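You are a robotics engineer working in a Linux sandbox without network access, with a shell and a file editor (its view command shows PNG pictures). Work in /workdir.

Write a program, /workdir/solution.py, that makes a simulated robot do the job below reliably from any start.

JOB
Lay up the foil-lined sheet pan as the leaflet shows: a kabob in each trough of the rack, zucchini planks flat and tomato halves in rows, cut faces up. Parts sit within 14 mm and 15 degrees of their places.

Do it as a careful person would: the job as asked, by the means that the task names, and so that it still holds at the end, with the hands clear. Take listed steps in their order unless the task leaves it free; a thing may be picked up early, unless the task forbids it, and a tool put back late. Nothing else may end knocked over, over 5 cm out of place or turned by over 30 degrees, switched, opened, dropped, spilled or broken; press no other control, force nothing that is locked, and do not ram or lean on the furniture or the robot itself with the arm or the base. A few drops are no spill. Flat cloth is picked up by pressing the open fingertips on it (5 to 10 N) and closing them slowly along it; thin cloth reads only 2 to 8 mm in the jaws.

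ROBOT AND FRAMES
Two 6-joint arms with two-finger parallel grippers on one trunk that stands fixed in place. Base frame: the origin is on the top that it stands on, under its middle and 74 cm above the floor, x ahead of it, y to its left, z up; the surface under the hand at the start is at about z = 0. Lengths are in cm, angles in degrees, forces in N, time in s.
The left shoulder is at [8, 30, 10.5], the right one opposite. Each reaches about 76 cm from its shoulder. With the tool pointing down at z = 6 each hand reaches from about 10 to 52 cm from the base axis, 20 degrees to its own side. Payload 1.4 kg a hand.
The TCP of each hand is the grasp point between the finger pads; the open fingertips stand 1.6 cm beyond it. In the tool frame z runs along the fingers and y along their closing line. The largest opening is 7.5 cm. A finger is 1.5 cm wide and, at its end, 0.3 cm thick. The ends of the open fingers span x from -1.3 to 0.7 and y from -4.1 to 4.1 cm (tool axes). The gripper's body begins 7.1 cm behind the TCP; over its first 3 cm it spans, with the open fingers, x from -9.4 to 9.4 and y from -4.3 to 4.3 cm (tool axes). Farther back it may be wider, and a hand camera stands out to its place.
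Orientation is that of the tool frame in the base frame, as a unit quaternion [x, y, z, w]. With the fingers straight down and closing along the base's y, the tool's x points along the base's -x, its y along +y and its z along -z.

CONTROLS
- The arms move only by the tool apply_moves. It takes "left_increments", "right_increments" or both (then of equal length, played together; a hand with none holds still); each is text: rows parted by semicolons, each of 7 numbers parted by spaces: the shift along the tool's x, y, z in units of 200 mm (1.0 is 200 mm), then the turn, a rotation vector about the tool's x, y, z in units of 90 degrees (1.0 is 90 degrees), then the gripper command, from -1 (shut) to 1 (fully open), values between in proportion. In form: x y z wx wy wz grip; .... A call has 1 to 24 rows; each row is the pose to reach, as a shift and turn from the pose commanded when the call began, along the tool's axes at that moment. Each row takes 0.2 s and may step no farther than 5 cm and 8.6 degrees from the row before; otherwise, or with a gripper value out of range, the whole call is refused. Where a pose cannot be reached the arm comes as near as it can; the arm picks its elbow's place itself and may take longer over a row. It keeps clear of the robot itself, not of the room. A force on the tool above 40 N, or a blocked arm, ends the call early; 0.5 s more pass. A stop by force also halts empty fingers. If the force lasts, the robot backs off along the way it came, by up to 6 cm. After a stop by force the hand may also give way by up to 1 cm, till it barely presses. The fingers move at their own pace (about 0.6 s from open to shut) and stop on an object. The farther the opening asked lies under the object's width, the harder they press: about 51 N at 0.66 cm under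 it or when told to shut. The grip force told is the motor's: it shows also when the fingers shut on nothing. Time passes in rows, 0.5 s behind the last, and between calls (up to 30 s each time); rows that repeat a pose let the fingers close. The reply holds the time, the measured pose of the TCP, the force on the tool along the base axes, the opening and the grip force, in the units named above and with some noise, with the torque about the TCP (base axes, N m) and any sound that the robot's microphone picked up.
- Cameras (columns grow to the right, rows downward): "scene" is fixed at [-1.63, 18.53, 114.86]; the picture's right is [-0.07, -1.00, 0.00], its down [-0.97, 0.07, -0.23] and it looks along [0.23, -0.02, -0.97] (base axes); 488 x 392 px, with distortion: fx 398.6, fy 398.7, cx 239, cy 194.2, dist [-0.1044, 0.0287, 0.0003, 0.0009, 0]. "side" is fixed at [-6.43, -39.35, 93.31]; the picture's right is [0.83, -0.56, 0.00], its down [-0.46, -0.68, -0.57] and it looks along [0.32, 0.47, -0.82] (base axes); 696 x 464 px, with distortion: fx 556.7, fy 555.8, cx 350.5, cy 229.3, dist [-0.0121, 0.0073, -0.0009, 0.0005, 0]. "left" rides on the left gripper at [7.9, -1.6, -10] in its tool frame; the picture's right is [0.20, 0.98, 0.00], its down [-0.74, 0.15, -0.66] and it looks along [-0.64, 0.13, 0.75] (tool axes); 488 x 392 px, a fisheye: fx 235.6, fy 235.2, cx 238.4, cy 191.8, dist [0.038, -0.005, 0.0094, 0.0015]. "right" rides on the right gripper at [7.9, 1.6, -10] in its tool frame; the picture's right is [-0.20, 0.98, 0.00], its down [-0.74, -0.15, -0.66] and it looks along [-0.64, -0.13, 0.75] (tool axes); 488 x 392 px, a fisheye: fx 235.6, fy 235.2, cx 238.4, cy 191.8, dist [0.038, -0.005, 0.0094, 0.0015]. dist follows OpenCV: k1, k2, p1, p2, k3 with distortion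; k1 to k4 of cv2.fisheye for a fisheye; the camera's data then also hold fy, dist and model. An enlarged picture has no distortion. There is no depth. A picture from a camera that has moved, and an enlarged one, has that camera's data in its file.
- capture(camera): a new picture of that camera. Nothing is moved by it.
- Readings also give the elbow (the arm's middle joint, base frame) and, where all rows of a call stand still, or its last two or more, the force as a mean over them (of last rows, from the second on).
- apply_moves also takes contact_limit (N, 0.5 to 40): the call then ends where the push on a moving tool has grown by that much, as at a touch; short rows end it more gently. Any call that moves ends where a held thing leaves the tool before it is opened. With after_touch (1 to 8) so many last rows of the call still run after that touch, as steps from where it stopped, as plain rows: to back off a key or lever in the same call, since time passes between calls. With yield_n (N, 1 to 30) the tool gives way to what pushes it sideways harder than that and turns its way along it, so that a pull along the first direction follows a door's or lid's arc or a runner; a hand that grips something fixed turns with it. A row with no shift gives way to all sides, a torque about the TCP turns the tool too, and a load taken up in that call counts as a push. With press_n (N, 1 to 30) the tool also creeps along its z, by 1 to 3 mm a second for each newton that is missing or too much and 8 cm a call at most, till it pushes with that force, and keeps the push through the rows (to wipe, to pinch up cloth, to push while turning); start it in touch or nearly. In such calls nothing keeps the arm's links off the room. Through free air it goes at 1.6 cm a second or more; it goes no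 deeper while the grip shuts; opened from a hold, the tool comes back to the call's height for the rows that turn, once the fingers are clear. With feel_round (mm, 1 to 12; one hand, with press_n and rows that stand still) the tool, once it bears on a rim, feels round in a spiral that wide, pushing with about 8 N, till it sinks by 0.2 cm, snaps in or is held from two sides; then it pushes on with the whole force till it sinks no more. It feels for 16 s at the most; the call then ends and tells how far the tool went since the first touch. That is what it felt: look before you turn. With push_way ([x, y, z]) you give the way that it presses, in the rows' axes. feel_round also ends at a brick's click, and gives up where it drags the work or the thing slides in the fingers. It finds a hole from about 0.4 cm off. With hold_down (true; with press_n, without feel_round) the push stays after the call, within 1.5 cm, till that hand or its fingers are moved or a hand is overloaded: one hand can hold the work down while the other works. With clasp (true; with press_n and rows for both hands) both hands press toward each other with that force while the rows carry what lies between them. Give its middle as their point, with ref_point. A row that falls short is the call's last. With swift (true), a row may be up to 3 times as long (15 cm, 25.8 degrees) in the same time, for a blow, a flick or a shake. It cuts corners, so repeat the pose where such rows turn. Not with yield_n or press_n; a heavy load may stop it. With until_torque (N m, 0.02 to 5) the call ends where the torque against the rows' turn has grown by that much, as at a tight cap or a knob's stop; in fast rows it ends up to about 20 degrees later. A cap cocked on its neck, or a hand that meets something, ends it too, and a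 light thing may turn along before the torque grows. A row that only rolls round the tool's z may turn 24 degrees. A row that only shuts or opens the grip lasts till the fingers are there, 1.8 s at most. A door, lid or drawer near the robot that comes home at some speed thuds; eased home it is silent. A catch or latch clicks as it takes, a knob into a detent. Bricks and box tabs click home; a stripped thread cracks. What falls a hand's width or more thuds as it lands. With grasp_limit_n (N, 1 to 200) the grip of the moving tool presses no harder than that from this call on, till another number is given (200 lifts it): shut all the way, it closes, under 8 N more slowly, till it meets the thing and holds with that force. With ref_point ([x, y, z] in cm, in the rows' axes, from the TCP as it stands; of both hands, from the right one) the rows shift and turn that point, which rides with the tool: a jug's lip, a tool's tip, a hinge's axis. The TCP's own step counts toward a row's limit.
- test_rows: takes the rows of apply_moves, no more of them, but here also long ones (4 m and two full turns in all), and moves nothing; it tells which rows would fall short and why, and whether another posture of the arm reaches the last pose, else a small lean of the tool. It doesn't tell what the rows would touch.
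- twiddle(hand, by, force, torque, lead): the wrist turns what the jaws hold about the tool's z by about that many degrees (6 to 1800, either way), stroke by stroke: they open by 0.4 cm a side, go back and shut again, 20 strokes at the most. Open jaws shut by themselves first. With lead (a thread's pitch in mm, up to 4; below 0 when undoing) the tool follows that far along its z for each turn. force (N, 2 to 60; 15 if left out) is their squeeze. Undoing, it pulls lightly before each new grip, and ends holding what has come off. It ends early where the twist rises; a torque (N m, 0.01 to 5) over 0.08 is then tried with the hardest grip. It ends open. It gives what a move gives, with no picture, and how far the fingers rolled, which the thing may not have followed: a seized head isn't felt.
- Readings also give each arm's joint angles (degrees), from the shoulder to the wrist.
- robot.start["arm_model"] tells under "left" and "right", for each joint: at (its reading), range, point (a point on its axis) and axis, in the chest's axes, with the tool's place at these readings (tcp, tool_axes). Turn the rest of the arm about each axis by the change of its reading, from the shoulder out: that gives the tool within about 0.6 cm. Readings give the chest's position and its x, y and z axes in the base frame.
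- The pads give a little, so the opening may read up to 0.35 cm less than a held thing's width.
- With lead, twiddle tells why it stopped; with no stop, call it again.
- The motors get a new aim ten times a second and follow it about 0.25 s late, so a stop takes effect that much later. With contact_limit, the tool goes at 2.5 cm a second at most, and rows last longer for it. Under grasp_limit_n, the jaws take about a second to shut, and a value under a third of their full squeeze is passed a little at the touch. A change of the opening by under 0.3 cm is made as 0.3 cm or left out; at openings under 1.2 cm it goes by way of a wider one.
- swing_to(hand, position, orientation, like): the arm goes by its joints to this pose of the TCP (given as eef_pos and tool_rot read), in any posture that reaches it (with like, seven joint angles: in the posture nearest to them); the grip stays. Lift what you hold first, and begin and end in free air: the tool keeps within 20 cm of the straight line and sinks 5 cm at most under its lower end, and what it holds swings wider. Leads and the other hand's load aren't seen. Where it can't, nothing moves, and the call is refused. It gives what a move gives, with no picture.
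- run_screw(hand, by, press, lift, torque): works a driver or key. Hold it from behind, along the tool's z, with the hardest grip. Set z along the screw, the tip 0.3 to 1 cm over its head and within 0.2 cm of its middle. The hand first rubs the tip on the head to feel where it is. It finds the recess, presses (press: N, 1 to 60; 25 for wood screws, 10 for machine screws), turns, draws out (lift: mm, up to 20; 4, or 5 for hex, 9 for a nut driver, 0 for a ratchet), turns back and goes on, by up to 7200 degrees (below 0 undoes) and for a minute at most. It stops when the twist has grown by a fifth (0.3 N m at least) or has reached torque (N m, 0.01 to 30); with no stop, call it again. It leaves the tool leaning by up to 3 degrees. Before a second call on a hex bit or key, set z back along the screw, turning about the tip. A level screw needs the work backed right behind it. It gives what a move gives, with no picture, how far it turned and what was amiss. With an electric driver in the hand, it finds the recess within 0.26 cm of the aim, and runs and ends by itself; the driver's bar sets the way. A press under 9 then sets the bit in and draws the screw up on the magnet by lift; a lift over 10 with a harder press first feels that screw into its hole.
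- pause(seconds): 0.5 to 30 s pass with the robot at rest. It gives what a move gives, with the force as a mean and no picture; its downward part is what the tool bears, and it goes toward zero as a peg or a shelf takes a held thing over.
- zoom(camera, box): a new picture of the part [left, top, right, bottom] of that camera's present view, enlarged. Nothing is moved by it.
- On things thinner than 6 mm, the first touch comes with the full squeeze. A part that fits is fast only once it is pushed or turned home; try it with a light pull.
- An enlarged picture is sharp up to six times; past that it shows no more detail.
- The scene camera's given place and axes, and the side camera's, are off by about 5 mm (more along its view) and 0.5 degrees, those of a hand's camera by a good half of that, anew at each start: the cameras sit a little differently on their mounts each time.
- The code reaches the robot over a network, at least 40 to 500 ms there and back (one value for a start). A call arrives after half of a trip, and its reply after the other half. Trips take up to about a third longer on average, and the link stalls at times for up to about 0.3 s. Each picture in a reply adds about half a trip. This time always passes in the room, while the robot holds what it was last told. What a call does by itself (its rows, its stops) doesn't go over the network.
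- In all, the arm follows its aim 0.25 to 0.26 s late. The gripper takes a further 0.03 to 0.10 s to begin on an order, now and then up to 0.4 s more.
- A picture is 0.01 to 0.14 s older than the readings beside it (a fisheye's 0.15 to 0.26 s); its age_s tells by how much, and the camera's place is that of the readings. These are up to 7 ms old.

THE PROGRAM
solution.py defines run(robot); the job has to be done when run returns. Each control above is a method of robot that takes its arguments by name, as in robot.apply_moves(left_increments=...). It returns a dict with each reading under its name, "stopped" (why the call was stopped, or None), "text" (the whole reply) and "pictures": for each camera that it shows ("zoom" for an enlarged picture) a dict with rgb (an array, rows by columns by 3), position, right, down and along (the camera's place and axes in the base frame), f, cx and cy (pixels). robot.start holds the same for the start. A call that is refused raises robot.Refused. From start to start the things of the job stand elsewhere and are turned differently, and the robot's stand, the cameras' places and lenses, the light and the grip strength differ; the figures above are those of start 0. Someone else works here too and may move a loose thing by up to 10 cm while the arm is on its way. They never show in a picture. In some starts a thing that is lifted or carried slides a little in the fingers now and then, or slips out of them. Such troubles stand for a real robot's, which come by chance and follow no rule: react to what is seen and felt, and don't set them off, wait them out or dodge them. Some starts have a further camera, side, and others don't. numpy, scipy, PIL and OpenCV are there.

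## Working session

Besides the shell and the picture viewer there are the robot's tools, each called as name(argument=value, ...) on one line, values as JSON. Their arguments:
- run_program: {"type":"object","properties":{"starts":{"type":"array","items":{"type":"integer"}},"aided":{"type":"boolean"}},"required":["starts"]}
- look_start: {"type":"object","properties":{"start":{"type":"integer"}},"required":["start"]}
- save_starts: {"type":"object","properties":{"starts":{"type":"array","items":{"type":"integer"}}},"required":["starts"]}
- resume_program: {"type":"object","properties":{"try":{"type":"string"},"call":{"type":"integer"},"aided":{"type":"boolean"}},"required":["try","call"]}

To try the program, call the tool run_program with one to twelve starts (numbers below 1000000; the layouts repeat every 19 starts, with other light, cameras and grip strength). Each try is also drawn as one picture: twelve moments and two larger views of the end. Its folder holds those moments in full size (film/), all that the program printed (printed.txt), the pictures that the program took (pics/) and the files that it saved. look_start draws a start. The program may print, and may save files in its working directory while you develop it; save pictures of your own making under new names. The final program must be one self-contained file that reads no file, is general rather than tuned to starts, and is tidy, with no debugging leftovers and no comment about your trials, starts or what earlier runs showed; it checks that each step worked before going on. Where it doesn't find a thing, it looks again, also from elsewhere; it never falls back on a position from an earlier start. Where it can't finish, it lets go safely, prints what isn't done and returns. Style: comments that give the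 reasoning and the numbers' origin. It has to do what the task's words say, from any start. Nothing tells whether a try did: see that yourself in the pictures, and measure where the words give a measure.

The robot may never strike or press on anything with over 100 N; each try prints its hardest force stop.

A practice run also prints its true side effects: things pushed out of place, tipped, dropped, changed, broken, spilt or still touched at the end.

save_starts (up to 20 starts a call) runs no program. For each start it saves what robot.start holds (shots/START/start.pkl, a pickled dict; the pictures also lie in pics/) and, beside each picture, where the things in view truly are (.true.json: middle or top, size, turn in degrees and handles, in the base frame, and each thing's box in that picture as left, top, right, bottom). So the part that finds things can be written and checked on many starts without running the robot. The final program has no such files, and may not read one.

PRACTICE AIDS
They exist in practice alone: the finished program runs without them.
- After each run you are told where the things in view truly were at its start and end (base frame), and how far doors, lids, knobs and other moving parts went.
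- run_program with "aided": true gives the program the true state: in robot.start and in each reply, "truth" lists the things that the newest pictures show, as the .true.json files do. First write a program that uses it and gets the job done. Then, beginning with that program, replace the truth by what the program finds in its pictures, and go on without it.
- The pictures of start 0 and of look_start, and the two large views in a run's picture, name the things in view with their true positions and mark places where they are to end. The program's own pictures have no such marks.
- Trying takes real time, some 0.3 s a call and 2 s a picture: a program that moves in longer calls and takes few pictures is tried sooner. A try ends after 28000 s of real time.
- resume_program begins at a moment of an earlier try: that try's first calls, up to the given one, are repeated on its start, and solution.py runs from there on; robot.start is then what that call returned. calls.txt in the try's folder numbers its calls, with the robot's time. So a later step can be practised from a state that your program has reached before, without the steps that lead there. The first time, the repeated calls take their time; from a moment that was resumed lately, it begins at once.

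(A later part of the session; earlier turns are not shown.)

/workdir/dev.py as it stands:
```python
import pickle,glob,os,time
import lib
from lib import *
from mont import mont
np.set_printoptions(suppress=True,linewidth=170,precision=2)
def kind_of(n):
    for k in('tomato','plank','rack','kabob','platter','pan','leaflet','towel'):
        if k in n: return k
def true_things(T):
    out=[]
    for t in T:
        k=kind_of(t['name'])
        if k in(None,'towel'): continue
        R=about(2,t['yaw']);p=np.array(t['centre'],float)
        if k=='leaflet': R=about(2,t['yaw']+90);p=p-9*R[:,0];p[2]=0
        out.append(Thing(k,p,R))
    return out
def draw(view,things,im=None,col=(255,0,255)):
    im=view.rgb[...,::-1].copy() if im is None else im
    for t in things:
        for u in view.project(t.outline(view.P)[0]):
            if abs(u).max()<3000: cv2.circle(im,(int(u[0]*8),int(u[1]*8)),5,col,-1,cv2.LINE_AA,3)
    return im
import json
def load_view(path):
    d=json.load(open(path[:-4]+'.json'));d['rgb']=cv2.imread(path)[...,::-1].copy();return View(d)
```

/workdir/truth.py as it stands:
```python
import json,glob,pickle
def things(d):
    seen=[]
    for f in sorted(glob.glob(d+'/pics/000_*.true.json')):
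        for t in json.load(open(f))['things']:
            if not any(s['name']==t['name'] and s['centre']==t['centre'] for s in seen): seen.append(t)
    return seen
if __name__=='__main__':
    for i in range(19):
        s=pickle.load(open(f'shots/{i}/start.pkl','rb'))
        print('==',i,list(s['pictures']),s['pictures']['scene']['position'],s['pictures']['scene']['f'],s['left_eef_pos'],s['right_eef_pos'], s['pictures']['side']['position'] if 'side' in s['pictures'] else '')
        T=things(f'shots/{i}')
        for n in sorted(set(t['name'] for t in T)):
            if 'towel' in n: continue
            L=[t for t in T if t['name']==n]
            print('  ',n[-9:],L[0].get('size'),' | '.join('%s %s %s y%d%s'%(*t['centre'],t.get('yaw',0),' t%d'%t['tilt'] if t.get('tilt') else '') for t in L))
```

```bash
cd /workdir && grep -n "MOVE\|STOPPED\|SEARCH\|another" runs/034_start7/log.txt | cut -c1-260; cat runs/034_start7/printed.txt; cat c6.py
```

```text
13:  78  39 MOVE rack [19.97 50.56  1.7 ] -1.46 -> [39.42 27.84  1.7 ] left [0.   0.   0.   2.36 1.  ] lean 0.0 skew 0 4.26 0.0 0.0
28: 125  67 MOVE kabob [44.68 50.12  1.95] 10.16 -> [46.26 27.07  2.9 ] left [10.   0.   0.   0.   0.9] lean 0.0 skew 0 5.1 0.11 0.29
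43: 188 101   TEXT left hand would fall short: row 8, 9, 10, 11, 12, 13, 14, 15 (row 8: joint 4 at its end (1 is at the shoulder); short by 7.5 cm and 289.0 degrees; another posture of the arm reaches the last pose)
45: 188 102   TEXT left hand would fall short: row 8, 9, 10, 11, 12, 13, 14, 15 (row 8: joint 4 at its end (1 is at the shoulder); short by 7.6 cm and 292.0 degrees; another posture of the arm reaches the last pose)
47: 188 103 MOVE kabob [57.12 53.89  1.55] 111.37 -> [41.57 27.44  2.9 ] left [0.  0.  0.  0.  0.6] lean -15.0 skew 18 6.04 3.04 0.45
62: 252 137 MOVE kabob [40.97 65.72  1.55] 6.2 -> [36.86 27.76  2.9 ] left [25.   0.   0.   0.   0.6] lean -8.0 skew 0 5.1 2.01 1.14
77: 312 171   TEXT left hand would fall short: row 10, 15 (row 10: the arm can't take that pose from this posture; short by 12.8 cm and 338.0 degrees; another posture of the arm reaches the last pose)
79: 312 172   TEXT left hand would fall short: row 10, 14 (row 10: the arm can't take that pose from this posture; short by 7.7 cm and 331.0 degrees; another posture of the arm reaches the last pose)
81: 312 173   TEXT left hand would fall short: row 10, 14 (row 10: joint 4 at its end (1 is at the shoulder); short by 7.6 cm and 333.0 degrees; another posture of the arm reaches the last pose)
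83: 312 174   TEXT left hand would fall short: row 9, 14 (row 9: joint 4 at its end (1 is at the shoulder); short by 7.7 cm and 301.0 degrees; another posture of the arm reaches the last pose)
85: 312 175   TEXT left hand would fall short: row 10, 14 (row 10: the arm can't take that pose from this posture; short by 6.9 cm and 303.0 degrees; another posture of the arm reaches the last pose)
87: 312 176 MOVE kabob [50.04 68.17  1.55] 111.1 -> [32.16 28.12  2.9 ] left [10.   0.   0.   0.   0.6] lean -22.0 skew 0 3.7 4.43 0.56
102: 365 205   TEXT left hand would fall short: row 10 (row 10: joint 6 at its end (1 is at the shoulder); short by 8.8 cm and 224.0 degrees; another posture of the arm reaches the last pose)
104: 365 206   TEXT left hand would fall short: row 10 (row 10: joint 6 at its end (1 is at the shoulder); short by 8.9 cm and 225.0 degrees; another posture of the arm reaches the last pose)
106: 365 207   TEXT left hand would fall short: row 10 (row 10: joint 6 at its end (1 is at the shoulder); short by 8.8 cm and 224.0 degrees; another posture of the arm reaches the last pose)
108: 365 208   TEXT left hand would fall short: row 10 (row 10: joint 6 at its end (1 is at the shoulder); short by 8.8 cm and 226.0 degrees; another posture of the arm reaches the last pose)
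110: 365 209   TEXT left hand would fall short: row 10 (row 10: joint 6 at its end (1 is at the shoulder); short by 8.8 cm and 225.0 degrees; another posture of the arm reaches the last pose)
112: 365 210   TEXT left hand would fall short: row 10 (row 10: joint 6 at its end (1 is at the shoulder); short by 8.8 cm and 224.0 degrees; another posture of the arm reaches the last pose)
114: 365 211   TEXT right hand would fall short: row 19 (row 19: joint 6 at its end (1 is at the shoulder); short by 2.8 cm and 222.0 degrees; another posture of the arm reaches the last pose)
116: 365 212   TEXT right hand would fall short: row 19 (row 19: joint 6 at its end (1 is at the shoulder); short by 2.7 cm and 223.0 degrees; another posture of the arm reaches the last pose)
118: 365 213 MOVE plank [ 41.38 -19.22   1.3 ] 4.05 -> [19.   7.5  0.9] right [0. 0. 0. 0. 1.] lean 0.0 skew 0 5.7 0.0 0.0
133: 427 245 MOVE plank [19.04  7.53  0.9 ] 0.3 -> [45.93 15.2   1.3 ] left [0. 0. 0. 0. 1.] lean 0.0 skew 0 5.7 0.0 0.0
148: 482 275   TEXT left hand would fall short: row 10 (row 10: joint 6 at its end (1 is at the shoulder); short by 8.8 cm and 224.0 degrees; another posture of the arm reaches the last pose)
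150: 482 276   TEXT left hand would fall short: row 10 (row 10: joint 6 at its end (1 is at the shoulder); short by 8.8 cm and 224.0 degrees; another posture of the arm reaches the last pose)
152: 482 277   TEXT left hand would fall short: row 10 (row 10: joint 6 at its end (1 is at the shoulder); short by 8.8 cm and 225.0 degrees; another posture of the arm reaches the last pose)
154: 482 278   TEXT left hand would fall short: row 10 (row 10: joint 6 at its end (1 is at the shoulder); short by 8.8 cm and 224.0 degrees; another posture of the arm reaches the last pose)
156: 482 279   TEXT left hand would fall short: row 10 (row 10: joint 6 at its end (1 is at the shoulder); short by 8.8 cm and 225.0 degrees; another posture of the arm reaches the last pose)
158: 482 280   TEXT left hand would fall short: row 10 (row 10: joint 6 at its end (1 is at the shoulder); short by 8.8 cm and 226.0 degrees; another posture of the arm reaches the last pose)
160: 482 281   TEXT left hand would fall short: row 10 (row 10: joint 6 at its end (1 is at the shoulder); short by 8.9 cm and 225.0 degrees; another posture of the arm reaches the last pose)
162: 482 282   TEXT left hand would fall short: row 10 (row 10: joint 6 at its end (1 is at the shoulder); short by 8.9 cm and 226.0 degrees; another posture of the arm reaches the last pose)
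164: 482 283   TEXT right hand would fall short: row 7, 8, 9, 10, 11, 12, 13, 14, 15, 16, 17, 18, 19, 20, 21, 22, 23 (row 7: joint 6 at its end (1 is at the shoulder); short by 3.3 cm and 169.0 degrees; another posture o
166: 482 284   TEXT right hand would fall short: row 7, 8, 9, 10, 11, 12, 13, 14, 15, 16, 17, 18, 19, 20, 21, 22, 23 (row 7: joint 6 at its end (1 is at the shoulder); short by 3.3 cm and 169.0 degrees; another posture o
168: 482 285   TEXT right hand would fall short: row 7, 8, 9, 10, 11, 12, 13, 14, 15, 16, 17, 18, 19, 20, 21, 22, 23 (row 7: joint 6 at its end (1 is at the shoulder); short by 3.3 cm and 169.0 degrees; another posture o
170: 482 286   TEXT right hand would fall short: row 7, 8, 9, 10, 11, 12, 13, 14, 15, 16, 17, 18, 19, 20, 21, 22, 23 (row 7: joint 6 at its end (1 is at the shoulder); short by 3.3 cm and 169.0 degrees; another posture o
172: 482 287   TEXT right hand would fall short: row 8, 9, 10, 11, 12, 13, 14, 15, 16, 17, 18, 19, 20, 21, 22, 23 (row 8: joint 6 at its end (1 is at the shoulder); short by 3.9 cm and 166.0 degrees; another posture of t
174: 482 288   TEXT right hand would fall short: row 8, 9, 10, 11, 12, 13, 14, 15, 16, 17, 18, 19, 20, 21, 22, 23 (row 8: joint 6 at its end (1 is at the shoulder); short by 3.9 cm and 166.0 degrees; another posture of t
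176: 482 289   TEXT right hand would fall short: row 8, 9, 10, 11, 12, 13, 14, 15, 16, 17, 18, 19, 20, 21, 22, 23 (row 8: joint 6 at its end (1 is at the shoulder); short by 3.9 cm and 166.0 degrees; another posture of t
178: 482 290   TEXT right hand would fall short: row 8, 9, 10, 11, 12, 13, 14, 15, 16, 17, 18, 19, 20, 21, 22, 23 (row 8: joint 6 at its end (1 is at the shoulder); short by 3.9 cm and 166.0 degrees; another posture of t
180: 482 291   TEXT right hand would fall short: row 7, 8, 9, 10, 11, 12, 13, 14, 15, 16, 17, 18, 19, 20, 21, 22, 23 (row 7: joint 6 at its end (1 is at the shoulder); short by 3.3 cm and 169.0 degrees; another posture o
182: 482 292   TEXT left hand would fall short: row 10 (row 10: joint 6 at its end (1 is at the shoulder); short by 8.8 cm and 223.0 degrees; another posture of the arm reaches the last pose)
184: 482 293   TEXT left hand would fall short: row 10 (row 10: joint 6 at its end (1 is at the shoulder); short by 8.8 cm and 224.0 degrees; another posture of the arm reaches the last pose)
186: 482 294   TEXT right hand would fall short: row 8, 9, 10, 11, 12, 13, 14, 15, 16, 17, 18, 19, 20, 21, 22, 23 (row 8: joint 6 at its end (1 is at the shoulder); short by 3.9 cm and 166.0 degrees; another posture of t
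188: 482 295   TEXT left hand would fall short: row 10 (row 10: joint 6 at its end (1 is at the shoulder); short by 8.7 cm and 223.0 degrees; another posture of the arm reaches the last pose)
190: 482 296   TEXT left hand would fall short: row 10 (row 10: joint 6 at its end (1 is at the shoulder); short by 8.8 cm and 224.0 degrees; another posture of the arm reaches the last pose)
192: 482 297   TEXT right hand would fall short: row 8, 9, 10, 11, 12, 13, 14, 15, 16, 17, 18, 19, 20, 21, 22, 23 (row 8: joint 6 at its end (1 is at the shoulder); short by 3.9 cm and 166.0 degrees; another posture of t
194: 482 298   TEXT right hand would fall short: row 8, 9, 10, 11, 12, 13, 14, 15, 16, 17, 18, 19, 20, 21, 22, 23 (row 8: joint 6 at its end (1 is at the shoulder); short by 3.9 cm and 166.0 degrees; another posture of t
196: 482 299   TEXT right hand would fall short: row 9 (row 9: joint 6 at its end (1 is at the shoulder); short by 4.8 cm and 219.0 degrees; another posture of the arm reaches the last pose)
198: 482 300   TEXT right hand would fall short: row 9, 15 (row 9: joint 6 at its end (1 is at the shoulder); short by 4.8 cm and 219.0 degrees; another posture of the arm reaches the last pose)
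200: 482 301   TEXT right hand would fall short: row 9 (row 9: joint 6 at its end (1 is at the shoulder); short by 4.8 cm and 218.0 degrees; another posture of the arm reaches the last pose)
202: 482 302   TEXT right hand would fall short: row 9 (row 9: joint 6 at its end (1 is at the shoulder); short by 4.8 cm and 218.0 degrees; another posture of the arm reaches the last pose)
204: 482 303   TEXT right hand would fall short: row 9 (row 9: joint 6 at its end (1 is at the shoulder); short by 4.8 cm and 218.0 degrees; another posture of the arm reaches the last pose)
206: 482 304   TEXT right hand would fall short: row 9 (row 9: joint 6 at its end (1 is at the shoulder); short by 6.1 cm and 218.0 degrees; another posture of the arm reaches the last pose)
208: 482 305   TEXT right hand would fall short: row 9 (row 9: joint 6 at its end (1 is at the shoulder); short by 6.1 cm and 218.0 degrees; another posture of the arm reaches the last pose)
210: 482 306   TEXT right hand would fall short: row 9 (row 9: joint 6 at its end (1 is at the shoulder); short by 6.1 cm and 218.0 degrees; another posture of the arm reaches the last pose)
212: 482 307   TEXT left hand would fall short: row 8 (row 8: joint 6 at its end (1 is at the shoulder); short by 6.5 cm and 206.0 degrees; another posture of the arm reaches the last pose)
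214: 482 308   TEXT left hand would fall short: row 8, 15 (row 8: joint 6 at its end (1 is at the shoulder); short by 6.8 cm and 205.0 degrees; another posture of the arm reaches the last pose)
216: 482 309   TEXT right hand would fall short: row 9 (row 9: joint 6 at its end (1 is at the shoulder); short by 4.8 cm and 218.0 degrees; another posture of the arm reaches the last pose)
218: 482 310   TEXT left hand would fall short: row 8 (row 8: joint 6 at its end (1 is at the shoulder); short by 5.9 cm and 206.0 degrees; another posture of the arm reaches the last pose)
220: 482 310 MOVE plank [29.64 -8.74  1.3 ] 118.56 -> [41.02 15.56  1.3 ] left [10.  0.  0.  0.  1.] lean 0.0 skew 0 5.7 0.11 0.65
235: 565 342   TEXT right hand would fall short: row 7, 8, 9, 10, 11, 12, 13, 14, 15, 16, 17, 18, 19, 20, 21, 22, 23 (row 7: joint 6 at its end (1 is at the shoulder); short by 3.3 cm and 169.0 degrees; another posture o
237: 565 343   TEXT right hand would fall short: row 7, 8, 9, 10, 11, 12, 13, 14, 15, 16, 17, 18, 19, 20, 21, 22, 23 (row 7: joint 6 at its end (1 is at the shoulder); short by 3.3 cm and 169.0 degrees; another posture o
239: 565 344   TEXT right hand would fall short: row 7, 8, 9, 10, 11, 12, 13, 14, 15, 16, 17, 18, 19, 20, 21, 22, 23 (row 7: joint 6 at its end (1 is at the shoulder); short by 3.3 cm and 169.0 degrees; another posture o
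241: 565 345   TEXT right hand would fall short: row 7, 8, 9, 10, 11, 12, 13, 14, 15, 16, 17, 18, 19, 20, 21, 22, 23 (row 7: joint 6 at its end (1 is at the shoulder); short by 3.3 cm and 169.0 degrees; another posture o
243: 565 346   TEXT right hand would fall short: row 8, 9, 10, 11, 12, 13, 14, 15, 16, 17, 18, 19, 20, 21, 22, 23 (row 8: joint 6 at its end (1 is at the shoulder); short by 3.9 cm and 166.0 degrees; another posture of t
245: 565 347   TEXT right hand would fall short: row 8, 9, 10, 11, 12, 13, 14, 15, 16, 17, 18, 19, 20, 21, 22, 23 (row 8: joint 6 at its end (1 is at the shoulder); short by 3.9 cm and 166.0 degrees; another posture of t
247: 565 348   TEXT right hand would fall short: row 8, 9, 10, 11, 12, 13, 14, 15, 16, 17, 18, 19, 20, 21, 22, 23 (row 8: joint 6 at its end (1 is at the shoulder); short by 3.9 cm and 166.0 degrees; another posture of t
249: 565 349   TEXT right hand would fall short: row 8, 9, 10, 11, 12, 13, 14, 15, 16, 17, 18, 19, 20, 21, 22, 23 (row 8: joint 6 at its end (1 is at the shoulder); short by 3.9 cm and 166.0 degrees; another posture of t
251: 565 350   TEXT right hand would fall short: row 7, 8, 9, 10, 11, 12, 13, 14, 15, 16, 17, 18, 19, 20, 21, 22, 23 (row 7: joint 6 at its end (1 is at the shoulder); short by 3.3 cm and 169.0 degrees; another posture o
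253: 565 351   TEXT right hand would fall short: row 9 (row 9: joint 6 at its end (1 is at the shoulder); short by 4.9 cm and 219.0 degrees; another posture of the arm reaches the last pose)
255: 565 352   TEXT right hand would fall short: row 8, 9, 10, 11, 12, 13, 14, 15, 16, 17, 18, 19, 20, 21, 22, 23 (row 8: joint 6 at its end (1 is at the shoulder); short by 3.9 cm and 166.0 degrees; another posture of t
257: 565 353   TEXT right hand would fall short: row 9, 16 (row 9: joint 6 at its end (1 is at the shoulder); short by 4.9 cm and 219.0 degrees; another posture of the arm reaches the last pose)
259: 565 354   TEXT right hand would fall short: row 9, 15 (row 9: joint 6 at its end (1 is at the shoulder); short by 4.9 cm and 219.0 degrees; another posture of the arm reaches the last pose)
261: 565 355   TEXT right hand would fall short: row 9 (row 9: joint 6 at its end (1 is at the shoulder); short by 4.8 cm and 218.0 degrees; another posture of the arm reaches the last pose)
263: 565 356   TEXT right hand would fall short: row 9 (row 9: joint 6 at its end (1 is at the shoulder); short by 4.8 cm and 218.0 degrees; another posture of the arm reaches the last pose)
265: 565 357   TEXT right hand would fall short: row 9 (row 9: joint 6 at its end (1 is at the shoulder); short by 4.8 cm and 218.0 degrees; another posture of the arm reaches the last pose)
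267: 565 358   TEXT right hand would fall short: row 8, 9, 10, 11, 12, 13, 14, 15, 16, 17, 18, 19, 20, 21, 22, 23 (row 8: joint 6 at its end (1 is at the shoulder); short by 3.9 cm and 166.0 degrees; another posture of t
269: 565 359   TEXT right hand would fall short: row 8, 9, 10, 11, 12, 13, 14, 15, 16, 17, 18, 19, 20, 21, 22, 23 (row 8: joint 6 at its end (1 is at the shoulder); short by 3.9 cm and 166.0 degrees; another posture of t
< truncated lines 78-79 >
275: 565 362   TEXT right hand would fall short: row 9 (row 9: joint 6 at its end (1 is at the shoulder); short by 6.1 cm and 218.0 degrees; another posture of the arm reaches the last pose)
277: 565 363   TEXT right hand would fall short: row 9 (row 9: joint 6 at its end (1 is at the shoulder); short by 6.1 cm and 218.0 degrees; another posture of the arm reaches the last pose)
279: 565 364   TEXT left hand would fall short: row 8 (row 8: joint 6 at its end (1 is at the shoulder); short by 6.9 cm and 204.0 degrees; another posture of the arm reaches the last pose)
281: 565 365   TEXT right hand would fall short: row 9 (row 9: joint 6 at its end (1 is at the shoulder); short by 4.8 cm and 218.0 degrees; another posture of the arm reaches the last pose)
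283: 565 365 MOVE plank [48.26 -8.67  1.3 ] 86.03 -> [21.5 12.5  0.9] right [10.  0.  0.  0.  1.] lean 0.0 skew 0 4.3 1.02 0.11
298: 643 396   TEXT left hand would fall short: row 9, 10, 11, 12, 13, 14, 15, 16, 17, 18, 19, 20, 21, 22, 23 (row 9: joint 6 at its end (1 is at the shoulder); short by 3.4 cm and 179.0 degrees; another posture of the a
300: 643 397   TEXT left hand would fall short: row 9, 10, 11, 12, 13, 14, 15, 16, 17, 18, 19, 20, 21, 22, 23 (row 9: joint 6 at its end (1 is at the shoulder); short by 3.3 cm and 179.0 degrees; another posture of the a
302: 643 398   TEXT left hand would fall short: row 9, 10, 11, 12, 13, 14, 15, 16, 17, 18, 19, 20, 21, 22, 23 (row 9: joint 6 at its end (1 is at the shoulder); short by 3.3 cm and 179.0 degrees; another posture of the a
304: 643 399   TEXT left hand would fall short: row 9, 10, 11, 12, 13, 14, 15, 16, 17, 18, 19, 20, 21, 22, 23 (row 9: joint 6 at its end (1 is at the shoulder); short by 3.1 cm and 181.0 degrees; another posture of the a
306: 643 400   TEXT left hand would fall short: row 9, 10, 11, 12, 13, 14, 15, 16, 17, 18, 19, 20, 21, 22, 23 (row 9: joint 6 at its end (1 is at the shoulder); short by 3.4 cm and 179.0 degrees; another posture of the a
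308: 643 401   TEXT left hand would fall short: row 9, 10, 11, 12, 13, 14, 15, 16, 17, 18, 19, 20, 21, 22, 23 (row 9: joint 6 at its end (1 is at the shoulder); short by 3.6 cm and 178.0 degrees; another posture of the a
310: 643 402   TEXT left hand would fall short: row 9, 10, 11, 12, 13, 14, 15, 16, 17, 18, 19, 20, 21, 22, 23 (row 9: joint 6 at its end (1 is at the shoulder); short by 3.3 cm and 179.0 degrees; another posture of the a
312: 643 403   TEXT left hand would fall short: row 9, 10, 11, 12, 13, 14, 15, 16, 17, 18, 19, 20, 21, 22, 23 (row 9: joint 6 at its end (1 is at the shoulder); short by 3.2 cm and 179.0 degrees; another posture of the a
314: 643 404   TEXT left hand would fall short: row 9, 10, 11, 12, 13, 14, 15, 16, 17, 18, 19, 20, 21, 22, 23 (row 9: joint 6 at its end (1 is at the shoulder); short by 3.4 cm and 179.0 degrees; another posture of the a
316: 643 405   TEXT left hand would fall short: row 9, 10, 11, 12, 13, 14, 15, 16, 17, 18, 19, 20, 21, 22, 23 (row 9: joint 6 at its end (1 is at the shoulder); short by 3.2 cm and 180.0 degrees; another posture of the a
318: 643 406   TEXT left hand would fall short: row 9, 10, 11, 12, 13, 14, 15, 16, 17, 18, 19, 20, 21, 22, 23 (row 9: joint 6 at its end (1 is at the shoulder); short by 3.4 cm and 179.0 degrees; another posture of the a
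320: 643 407   TEXT left hand would fall short: row 9, 10, 11, 12, 13, 14, 15, 16, 17, 18, 19, 20, 21, 22, 23 (row 9: joint 6 at its end (1 is at the shoulder); short by 3.7 cm and 178.0 degrees; another posture of the a
322: 643 408   TEXT right hand would fall short: row 9 (row 9: joint 6 at its end (1 is at the shoulder); short by 4.9 cm and 219.0 degrees; another posture of the arm reaches the last pose)
324: 643 409   TEXT right hand would fall short: row 9, 16 (row 9: joint 6 at its end (1 is at the shoulder); short by 4.9 cm and 219.0 degrees; another posture of the arm reaches the last pose)
326: 643 410   TEXT right hand would fall short: row 9, 15 (row 9: joint 6 at its end (1 is at the shoulder); short by 4.9 cm and 219.0 degrees; another posture of the arm reaches the last pose)
328: 643 411   TEXT right hand would fall short: row 9 (row 9: joint 6 at its end (1 is at the shoulder); short by 4.8 cm and 218.0 degrees; another posture of the arm reaches the last pose)
330: 643 412   TEXT right hand would fall short: row 9 (row 9: joint 6 at its end (1 is at the shoulder); short by 4.8 cm and 218.0 degrees; another posture of the arm reaches the last pose)
332: 643 413   TEXT right hand would fall short: row 9 (row 9: joint 6 at its end (1 is at the shoulder); short by 4.8 cm and 218.0 degrees; another posture of the arm reaches the last pose)
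334: 643 414   TEXT left hand would fall short: row 8 (row 8: joint 6 at its end (1 is at the shoulder); short by 6.5 cm and 206.0 degrees; another posture of the arm reaches the last pose)
336: 643 415   TEXT right hand would fall short: row 9 (row 9: joint 6 at its end (1 is at the shoulder); short by 6.1 cm and 218.0 degrees; another posture of the arm reaches the last pose)
338: 643 416   TEXT right hand would fall short: row 9 (row 9: joint 6 at its end (1 is at the shoulder); short by 6.1 cm and 218.0 degrees; another posture of the arm reaches the last pose)
340: 643 417   TEXT right hand would fall short: row 9 (row 9: joint 6 at its end (1 is at the shoulder); short by 6.1 cm and 218.0 degrees; another posture of the arm reaches the last pose)
342: 643 418   TEXT left hand would fall short: row 8 (row 8: joint 6 at its end (1 is at the shoulder); short by 6.9 cm and 204.0 degrees; another posture of the arm reaches the last pose)
344: 643 419   TEXT right hand would fall short: row 9 (row 9: joint 6 at its end (1 is at the shoulder); short by 5.9 cm and 217.0 degrees; another posture of the arm reaches the last pose)
346: 643 419 MOVE plank [21.49 12.8   0.9 ] 89.3 -> [36.1  15.91  1.3 ] left [0. 0. 0. 0. 1.] lean 0.0 skew 0 5.7 0.0 0.0
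361: 709 448   TEXT right hand would fall short: row 9 (row 9: joint 6 at its end (1 is at the shoulder); short by 4.8 cm and 218.0 degrees; another posture of the arm reaches the last pose)
363: 709 449   TEXT right hand would fall short: row 9, 15 (row 9: joint 6 at its end (1 is at the shoulder); short by 4.8 cm and 218.0 degrees; another posture of the arm reaches the last pose)
365: 709 450   TEXT right hand would fall short: row 9, 16 (row 9: joint 6 at its end (1 is at the shoulder); short by 4.8 cm and 218.0 degrees; another posture of the arm reaches the last pose)
367: 709 451   TEXT right hand would fall short: row 9 (row 9: joint 6 at its end (1 is at the shoulder); short by 4.8 cm and 218.0 degrees; another posture of the arm reaches the last pose)
369: 709 452   TEXT right hand would fall short: row 9 (row 9: joint 6 at its end (1 is at the shoulder); short by 4.8 cm and 218.0 degrees; another posture of the arm reaches the last pose)
371: 709 453   TEXT right hand would fall short: row 9 (row 9: joint 6 at its end (1 is at the shoulder); short by 4.8 cm and 218.0 degrees; another posture of the arm reaches the last pose)
373: 709 454   TEXT right hand would fall short: row 9 (row 9: joint 6 at its end (1 is at the shoulder); short by 6.2 cm and 217.0 degrees; another posture of the arm reaches the last pose)
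375: 709 455   TEXT right hand would fall short: row 9 (row 9: joint 6 at its end (1 is at the shoulder); short by 6.2 cm and 217.0 degrees; another posture of the arm reaches the last pose)
377: 709 456   TEXT right hand would fall short: row 9 (row 9: joint 6 at its end (1 is at the shoulder); short by 6.2 cm and 217.0 degrees; another posture of the arm reaches the last pose)
379: 709 457   TEXT left hand would fall short: row 8 (row 8: joint 6 at its end (1 is at the shoulder); short by 6.5 cm and 206.0 degrees; another posture of the arm reaches the last pose)
381: 709 458   TEXT left hand would fall short: row 8 (row 8: joint 6 at its end (1 is at the shoulder); short by 6.8 cm and 204.0 degrees; another posture of the arm reaches the last pose)
383: 709 459   TEXT right hand would fall short: row 9 (row 9: joint 6 at its end (1 is at the shoulder); short by 6.0 cm and 217.0 degrees; another posture of the arm reaches the last pose)
385: 709 459 MOVE plank [10.05  1.81  0.9 ] 80.3 -> [14.   2.5  0.9] right [-10.   0.   0.   0.   1.] lean 0.0 skew 0 5.7 1.11 0.11
400: 773 490   TEXT left hand would fall short: row 9 (row 9: joint 6 at its end (1 is at the shoulder); short by 6.1 cm and 204.0 degrees; another posture of the arm reaches the last pose)
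402: 773 491   TEXT left hand would fall short: row 9 (row 9: joint 6 at its end (1 is at the shoulder); short by 5.9 cm and 204.0 degrees; another posture of the arm reaches the last pose)
404: 773 492   TEXT left hand would fall short: row 9 (row 9: joint 6 at its end (1 is at the shoulder); short by 5.7 cm and 206.0 degrees; another posture of the arm reaches the last pose)
406: 773 493   TEXT left hand would fall short: row 9 (row 9: joint 6 at its end (1 is at the shoulder); short by 6.1 cm and 204.0 degrees; another posture of the arm reaches the last pose)
408: 773 494   TEXT left hand would fall short: row 9 (row 9: joint 6 at its end (1 is at the shoulder); short by 5.9 cm and 204.0 degrees; another posture of the arm reaches the last pose)
410: 773 495   TEXT left hand would fall short: row 9 (row 9: joint 6 at its end (1 is at the shoulder); short by 5.7 cm and 206.0 degrees; another posture of the arm reaches the last pose)
412: 773 496   TEXT left hand would fall short: row 9 (row 9: joint 6 at its end (1 is at the shoulder); short by 6.1 cm and 205.0 degrees; another posture of the arm reaches the last pose)
414: 773 497   TEXT left hand would fall short: row 9 (row 9: joint 6 at its end (1 is at the shoulder); short by 6.1 cm and 204.0 degrees; another posture of the arm reaches the last pose)
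416: 773 498   TEXT left hand would fall short: row 9 (row 9: joint 6 at its end (1 is at the shoulder); short by 5.9 cm and 204.0 degrees; another posture of the arm reaches the last pose)
418: 773 499   TEXT left hand would fall short: row 9 (row 9: joint 6 at its end (1 is at the shoulder); short by 5.7 cm and 206.0 degrees; another posture of the arm reaches the last pose)
420: 773 500   TEXT left hand would fall short: row 9 (row 9: joint 6 at its end (1 is at the shoulder); short by 5.4 cm and 207.0 degrees; another posture of the arm reaches the last pose)
422: 773 501   TEXT right hand would fall short: row 8 (row 8: joint 6 at its end (1 is at the shoulder); short by 5.7 cm and 207.0 degrees; another posture of the arm reaches the last pose)
424: 773 501 MOVE plank [13.92  2.77  0.9 ] 88.94 -> [31.18 16.26  1.3 ] left [0. 0. 0. 0. 1.] lean 0.0 skew 0 5.7 0.0 0.42
439: 830 530 MOVE tomato [ 58.47 -13.2    1.15] 0.17 -> [44.47  7.15  1.55] right [25.   0.   0.   0.   1.2] lean 0.0 skew 0 6.6 0.73 0.69
454: 889 563   TEXT right hand would fall short: row 16 (row 16: joint 6 at its end (1 is at the shoulder); short by 1.9 cm and 202.0 degrees; another posture of the arm reaches the last pose)
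456: 889 564 MOVE tomato [ 29.77 -19.75   1.55] 0.15 -> [37.98  7.61  1.55] right [18.   0.   0.   0.   1.2] lean 0.0 skew 0 6.6 0.36 0.36
471: 945 597   TEXT right hand would fall short: row 8, 9, 10, 11, 12, 13, 14 (row 8: joint 6 at its end (1 is at the shoulder); short by 2.8 cm and 159.0 degrees; another posture of the arm reaches the last pose)
473: 945 598   TEXT right hand would fall short: row 8, 9, 10, 11, 12, 13, 14 (row 8: joint 6 at its end (1 is at the shoulder); short by 2.8 cm and 160.0 degrees; another posture of the arm reaches the last pose)
475: 945 599   TEXT right hand would fall short: row 8, 9, 10, 11, 12, 13, 14, 15, 16 (row 8: joint 6 at its end (1 is at the shoulder); short by 2.7 cm and 159.0 degrees; another posture of the arm reaches the last pose
477: 945 600   TEXT right hand would fall short: row 9, 10, 11, 12, 13, 14, 15, 16 (row 9: joint 6 at its end (1 is at the shoulder); short by 2.8 cm and 156.0 degrees; another posture of the arm reaches the last pose)
479: 945 601   TEXT right hand would fall short: row 8, 9, 10, 11, 12, 13, 14, 15 (row 8: joint 6 at its end (1 is at the shoulder); short by 2.8 cm and 161.0 degrees; another posture of the arm reaches the last pose)
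481: 945 602   TEXT right hand would fall short: row 8, 9, 10, 11, 12, 13, 14, 15, 16, 17, 18, 19, 20, 21, 22, 23 (row 8: joint 6 at its end (1 is at the shoulder); short by 2.7 cm and 159.0 degrees; another posture of t
483: 945 603   TEXT right hand would fall short: row 9, 10, 11, 12, 13, 14, 15, 16, 17, 18, 19, 20, 21, 22, 23 (row 9: joint 6 at its end (1 is at the shoulder); short by 3.5 cm and 174.0 degrees; another posture of the 
485: 945 604   TEXT right hand would fall short: row 8, 9, 10, 11, 12, 13, 14, 15 (row 8: joint 6 at its end (1 is at the shoulder); short by 2.7 cm and 159.0 degrees; another posture of the arm reaches the last pose)
487: 945 605 MOVE tomato [ 43.21 -27.55   1.15] -0.0 -> [31.51  8.06  1.55] right [25.   0.   0.   0.   1.2] lean 0.0 skew 0 6.6 0.69 0.69
The pan is laid up as the leaflet shows.
from dev import *
from truth import things
import sys
class FR:
    def __init__(s,st): s.start=st
    def test_rows(s,**k): return {}
def layout(n):
    st=pickle.load(open(f'shots/{n}/start.pkl','rb'));J=Job(FR(st));T=things(f'shots/{n}');J.things=true_things(T)
    pan=J.all('pan')[0]
    if not J.all('leaflet'): J.things+=[t for t in find_fixtures([J.scene]) if t.kind=='leaflet' and abs(t.p[0]-pan.p[0]-18)<4 and abs(t.p[1]-pan.p[1])<4] or [Thing('leaflet',[pan.p[0]+18,pan.p[1],0],np.eye(3))]
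    J.things=[rest(J.things,t.kind,t.p[:2],t.yaw) if t.kind in STEPS else t for t in J.things]
    tw=[t for t in T if 'towel' in t['name']]
    if tw: J.towel=grid(np.arange(-9,9,.2),np.arange(-9,9,.2),[0])+tw[0]['centre']
    for t in J.things:
        if t.kind in FOOD: J.towel=J.towel[norm(J.towel[:,None,:2]-t.hull()[:,:2]).min(1)>2.5]
    for h in J.hands: h.p,h.R=h.station(125,22,13)
    return J
def dry(J,verbose=True):
    for k in range(24):
        t0=time.time();m=J.next_move()
        if m is None: break
        _,thing,take,put,place=m;h=take.hand
        J.things=J.others(thing)+[place]
        r=route(h,(put.p+back(put.R,max(7-put.p[2],1)),put.R),h.station(125,22,13),J.relief(),finger_points(5),2)
        relay=not any(norm(place.p-q.p)<.1 for q in J.places(thing.kind))
        if verbose and (relay or take.cost+put.cost>2 or not r or time.time()-t0>8): print(thing.kind,thing.p[:2],'RELAY %s'%place.p[:2] if relay else '',h.side[0],np.array(take.style),np.array([tool_angles(take.R)[2],take.skew,take.opening,take.cost,put.cost]),'' if r else 'NOHOME',round(time.time()-t0,1))
    print(k,'moves',end=' ');J.report()
if __name__=='__main__':
  for n in map(int,sys.argv[1:]):
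    J=layout(n);print('==',n);dry(J)
```

```bash
cd /workdir && grep -h "body" runs/03[0-4]_*/log.txt | cut -c1-260 | awk '{print}' | head -20; grep -n "MOVE plank" -A14 runs/034_start5/log.txt | grep -v "TEXT.*joint\|doubtful" | cut -c1-230 | sed -n 1,200p | grep -n "15\.[56]" -A12 | head -60
```

```text
 464 372   TEXT right hand would fall short: row 10 (row 10: the arm would meet the robot's body; short by 1.9 cm and 228.0 degrees; another posture of the arm reaches the last pose)
 464 373   TEXT right hand would fall short: row 10 (row 10: the arm would meet the robot's body; short by 1.9 cm and 228.0 degrees; another posture of the arm reaches the last pose)
 464 374   TEXT right hand would fall short: row 10 (row 10: the arm would meet the robot's body; short by 1.9 cm and 228.0 degrees; another posture of the arm reaches the last pose)
 464 375   TEXT right hand would fall short: row 10 (row 10: the arm would meet the robot's body; short by 1.9 cm and 228.0 degrees; another posture of the arm reaches the last pose)
 464 376   TEXT right hand would fall short: row 10 (row 10: the arm would meet the robot's body; short by 1.9 cm and 226.0 degrees; another posture of the arm reaches the last pose)
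 464 377   TEXT right hand would fall short: row 10 (row 10: the arm would meet the robot's body; short by 1.9 cm and 226.0 degrees; another posture of the arm reaches the last pose)
 464 378   TEXT right hand would fall short: row 10 (row 10: the arm would meet the robot's body; short by 1.9 cm and 226.0 degrees; another posture of the arm reaches the last pose)
 464 379   TEXT right hand would fall short: row 10, 13 (row 10: the arm would meet the robot's body; short by 1.7 cm and 207.0 degrees; another posture of the arm reaches the last pose)
 464 380   TEXT right hand would fall short: row 10 (row 10: the arm would meet the robot's body; short by 1.9 cm and 226.0 degrees; another posture of the arm reaches the last pose)
 464 381   TEXT right hand would fall short: row 10, 13 (row 10: the arm would meet the robot's body; short by 1.5 cm and 210.0 degrees; another posture of the arm reaches the last pose)
 464 382   TEXT right hand would fall short: row 10, 13 (row 10: the arm would meet the robot's body; short by 1.5 cm and 205.0 degrees; another posture of the arm reaches the last pose)
 535 425   TEXT right hand would fall short: row 10 (row 10: the arm would meet the robot's body; short by 1.9 cm and 227.0 degrees; another posture of the arm reaches the last pose)
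 535 426   TEXT right hand would fall short: row 10 (row 10: the arm would meet the robot's body; short by 1.9 cm and 227.0 degrees; another posture of the arm reaches the last pose)
 535 427   TEXT right hand would fall short: row 10 (row 10: the arm would meet the robot's body; short by 1.9 cm and 227.0 degrees; another posture of the arm reaches the last pose)
 535 428   TEXT right hand would fall short: row 10 (row 10: the arm would meet the robot's body; short by 1.9 cm and 227.0 degrees; another posture of the arm reaches the last pose)
 535 429   TEXT right hand would fall short: row 10 (row 10: the arm would meet the robot's body; short by 1.9 cm and 226.0 degrees; another posture of the arm reaches the last pose)
 535 430   TEXT right hand would fall short: row 10 (row 10: the arm would meet the robot's body; short by 1.9 cm and 226.0 degrees; another posture of the arm reaches the last pose)
 535 431   TEXT right hand would fall short: row 10 (row 10: the arm would meet the robot's body; short by 1.9 cm and 226.0 degrees; another posture of the arm reaches the last pose)
 535 432   TEXT right hand would fall short: row 10 (row 10: the arm would meet the robot's body; short by 1.9 cm and 226.0 degrees; another posture of the arm reaches the last pose)
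 535 433   TEXT right hand would fall short: row 10, 13 (row 10: the arm would meet the robot's body; short by 1.7 cm and 205.0 degrees; another posture of the arm reaches the last pose)
15:350- 464 347 survey kab(44.5 5.6 90) kab(30.3 5.3 91) kab(35.1 5.2 90) kab(39.8 5.5 91) lea(55.6 -0.9 0) pan(37.6 -3.0 1) pla(41.9 -29.1 92) pla(45.1 -6.5 92) pla(12.4 -5.0 98) pla(15.6 -28.3 67) pla(38.4 29.5 90) pla(39.0 -33.7 9
16---
17-423: 464 383 MOVE plank [ 41.91 -29.08   1.3 ] 92.28 -> [40.2 -6.6  1.3] right [0. 0. 0. 0. 1.] lean 0.0 skew 0 5.7 0.0 0.42
18-424- 500 387   locate right m [ 0.02 -0.11 -0.05 -0.32  0.43 -0.04] score 82.12 sd 0.22
19-425- 500 387   seen plank [ 41.94 -29.15   1.38] m [ 0.03 -0.07  0.08 -0.07 -0.16  0.26] support 0.83
20-426- 503 389   at [ 0.03 -0.05 -0.08] F [0.0, 0.0, 1.0]
21-427- 504 390   at [0.01 0.05 0.07] F [0.6, 0.4, 1.0]
22-428- 508 392 shut 3.6 4.8
23-429- 510 394   seen plank [ 0.02 -0.25  1.31] m [-0.11  0.05 -0.06 -0.66 -1.04  0.27] support 0.88
24-430- 515 396   seen plank [ 0.08 -0.21  1.35] m [0.05 0.05 0.04 1.09 1.7  0.38] support 0.66
25-431- 515 396   locate right m [-0.17  0.11  0.15  0.05  0.04 -0.12] score 62.41 sd 0.25
26-432- 515 396   pan support [0.74 0.41]
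27-433- 518 398   at [-0.09  0.01 -0.04] F [0.8, 0.5, -0.4]
--
31:437- 535 412 survey kab(44.5 5.6 90) kab(30.3 5.3 91) kab(35.1 5.2 90) kab(39.8 5.5 91) lea(55.6 -0.9 0) pan(37.6 -3.0 1) pla(45.1 -6.5 92) pla(12.4 -5.0 98) pla(15.6 -28.3 67) pla(40.0 -6.4 92) pla(38.4 29.5 90) pla(39.0 -33.8 90
32---
33-486: 535 436 MOVE plank [12.41 -5.03  0.9 ] 98.35 -> [35.26 -6.77  1.3 ] right [0. 0. 0. 0. 1.] lean 0.0 skew 0 5.7 0.0 0.6
34-487- 562 440   locate right m [-0.03  0.28  0.2  -0.71  0.62  0.12] score 44.75 sd 0.27
35-488- 562 440   seen plank [12.4  -5.06  1.  ] m [-0.01 -0.03  0.1   0.01 -0.33 -1.22] support 0.86
36-489- 566 442   at [-0.03  0.08  0.13] F [0.3, 0.6, 1.1]
37-490- 567 443   at [-0.02 -0.06 -0.04] F [-0.2, -0.2, 1.0]
38-491- 571 445 shut 3.6 5.3
39-492- 573 447   seen plank [ 0.18 -0.21  1.36] m [-0.03  0.09  0.11 -0.56  0.93  0.6 ] support 0.9
40-493- 578 449   seen plank [ 0.2  -0.22  1.38] m [ 0.01 -0.01  0.02  0.38  0.49  0.19] support 0.68
41-494- 578 449   locate right m [ 0.02 -0.1   0.08 -0.26 -0.06  0.07] score 46.42 sd 0.19
42-495- 578 449   pan support [0.79 0.4 ]
43-496- 581 451   at [-0.03 -0.06  0.02] F [0.2, 0.8, -1.4]
--
47:500- 596 464 survey kab(44.5 5.6 90) kab(30.3 5.3 91) kab(35.1 5.2 90) kab(39.8 5.5 91) lea(55.6 -0.9 0) pan(37.6 -3.0 2) pla(45.1 -6.5 92) pla(35.3 -6.9 92) pla(15.6 -28.3 67) pla(40.0 -6.4 91) pla(38.4 29.5 90) pla(39.0 -33.8 90
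48---
49:511: 596 469 MOVE plank [ 15.63 -28.32   0.9 ] 67.68 -> [30.33 -6.94  1.3 ] right [0.   7.   0.   0.   0.75] lean 7.0 skew 0 5.7 2.58 1.45
50-512- 613 473   locate right m [-0.24 -0.07 -0.2   0.26  0.57  0.38] score 24.38 sd 0.21
51:513- 613 473   seen plank [ 15.52 -28.51   1.03] m [-0.1  -0.19  0.13  0.32 -0.01 -1.59] support 0.76
52-514- 616 475   TEXT right hand out of reach, approached as far as the arm can: row 1 (row 1: the arm would meet the robot's body; short by 0.9 cm and 0.0 degrees)
53-515- 617 476   TEXT right hand out of reach, approached as far as the arm can: row 1 (row 1: the arm would meet the robot's body; short by 0.9 cm and 0.0 degrees)
54-516- 618 477   TEXT right hand out of reach, approached as far as the arm can: row 1 (row 1: the arm would meet the robot's body; short by 0.9 cm and 0.0 degrees)
55-517- 621 480 opened 6.38
56-518- 632 491 rack [37.39  5.36  1.7 ] 91.54 match 2.22 truth [([38.5, 5.4, 1.7], 91.0)]
57:519- 632 491 survey kab(44.5 5.6 90) kab(30.3 5.3 91) kab(35.1 5.2 90) kab(39.8 5.5 91) lea(55.6 -0.9 0) pan(37.6 -3.0 1) pla(35.3 -6.9 92) pla(45.1 -6.5 92) pla(15.6 -28.3 67) pla(40.0 -6.4 91) pla(38.4 29.5 90) pla(39.0 -33.8 90
58-522- 632 493   TEXT right hand would fall short: row 10, 13 (row 10: the arm would meet the robot's body; short by 1.7 cm and 194.0 degrees; another posture of the arm reaches the last pose)
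59-524- 632 494   TEXT right hand would fall short: row 10, 13 (row 10: the arm would meet the robot's body; short by 1.9 cm and 193.0 degrees; another posture of the arm reaches the last pose)
60---
61:530: 632 496 MOVE plank [ 15.63 -28.32   0.9 ] 67.67 -> [30.33 -6.94  1.3 ] right [0.   7.   0.   0.   0.75] lean 7.0 skew 0 5.7 2.59 1.45
62-531- 649 500   locate right m [-0.14 -0.06 -0.1   0.34  0.31  0.34] score 25.12 sd 0.2
63:532- 649 500   seen plank [ 15.53 -28.52   1.03] m [-0.1  -0.2   0.13  0.4  -0.06 -1.45] support 0.76
64-533- 653 503   TEXT right hand out of reach, approached as far as the arm can: row 2 (row 2: the arm would meet the robot's body; short by 1.1 cm and 0.0 degrees)
65-534- 654 504   TEXT right hand out of reach, approached as far as the arm can: row 1 (row 1: the arm would meet the robot's body; short by 0.5 cm and 0.0 degrees)
66-535- 655 505   TEXT right hand out of reach, approached as far as the arm can: row 1 (row 1: the arm would meet the robot's body; short by 0.5 cm and 0.0 degrees)
67-536- 659 508 opened 6.38
68-537- 670 519 rack [37.39  5.32  1.7 ] 91.61 match 2.22 truth [([38.5, 5.4, 1.7], 91.0)]
69:538- 670 519 survey kab(44.5 5.6 90) kab(30.3 5.3 91) kab(35.1 5.2 90) kab(39.8 5.5 91) lea(55.6 -0.9 0) pan(37.6 -3.0 1) pla(45.1 -6.5 92) pla(35.3 -6.9 92) pla(15.6 -28.3 67) pla(40.0 -6.4 91) pla(38.4 29.5 90) pla(39.0 -33.8 90
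70-539- 670 520   TEXT right hand would fall short: row 10, 13 (row 10: the arm would meet the robot's body; short by 1.9 cm and 194.0 degrees; another posture of the arm reaches the last pose)
71-541- 670 521   TEXT right hand would fall short: row 10, 13 (row 10: the arm would meet the robot's body; short by 1.7 cm and 194.0 degrees; another posture of the arm reaches the last pose)
72---
73:549: 670 524 MOVE plank [ 15.63 -28.32   0.9 ] 67.68 -> [30.33 -6.93  1.3 ] right [-30.   7.   0.   0.   1.] lean 7.0 skew 0 5.7 3.1 3.79
74-550- 688 528   locate right m [ 0.03 -0.05  0.01 -0.02  0.34 -0.04] score 24.4 sd 0.21
75:551- 688 528   seen plank [ 15.57 -28.43   1.07] m [-0.06 -0.12  0.17 -0.04  0.   -1.23] support 0.72
76-552- 691 530   at [0.05 0.02 0.04] F [-0.2, -0.3, 0.7]
77-553- 693 531   at [-0.    0.04 -0.02] F [0.8, 1.8, 2.2]
78-554- 696 533 shut 3.5 8.0
```

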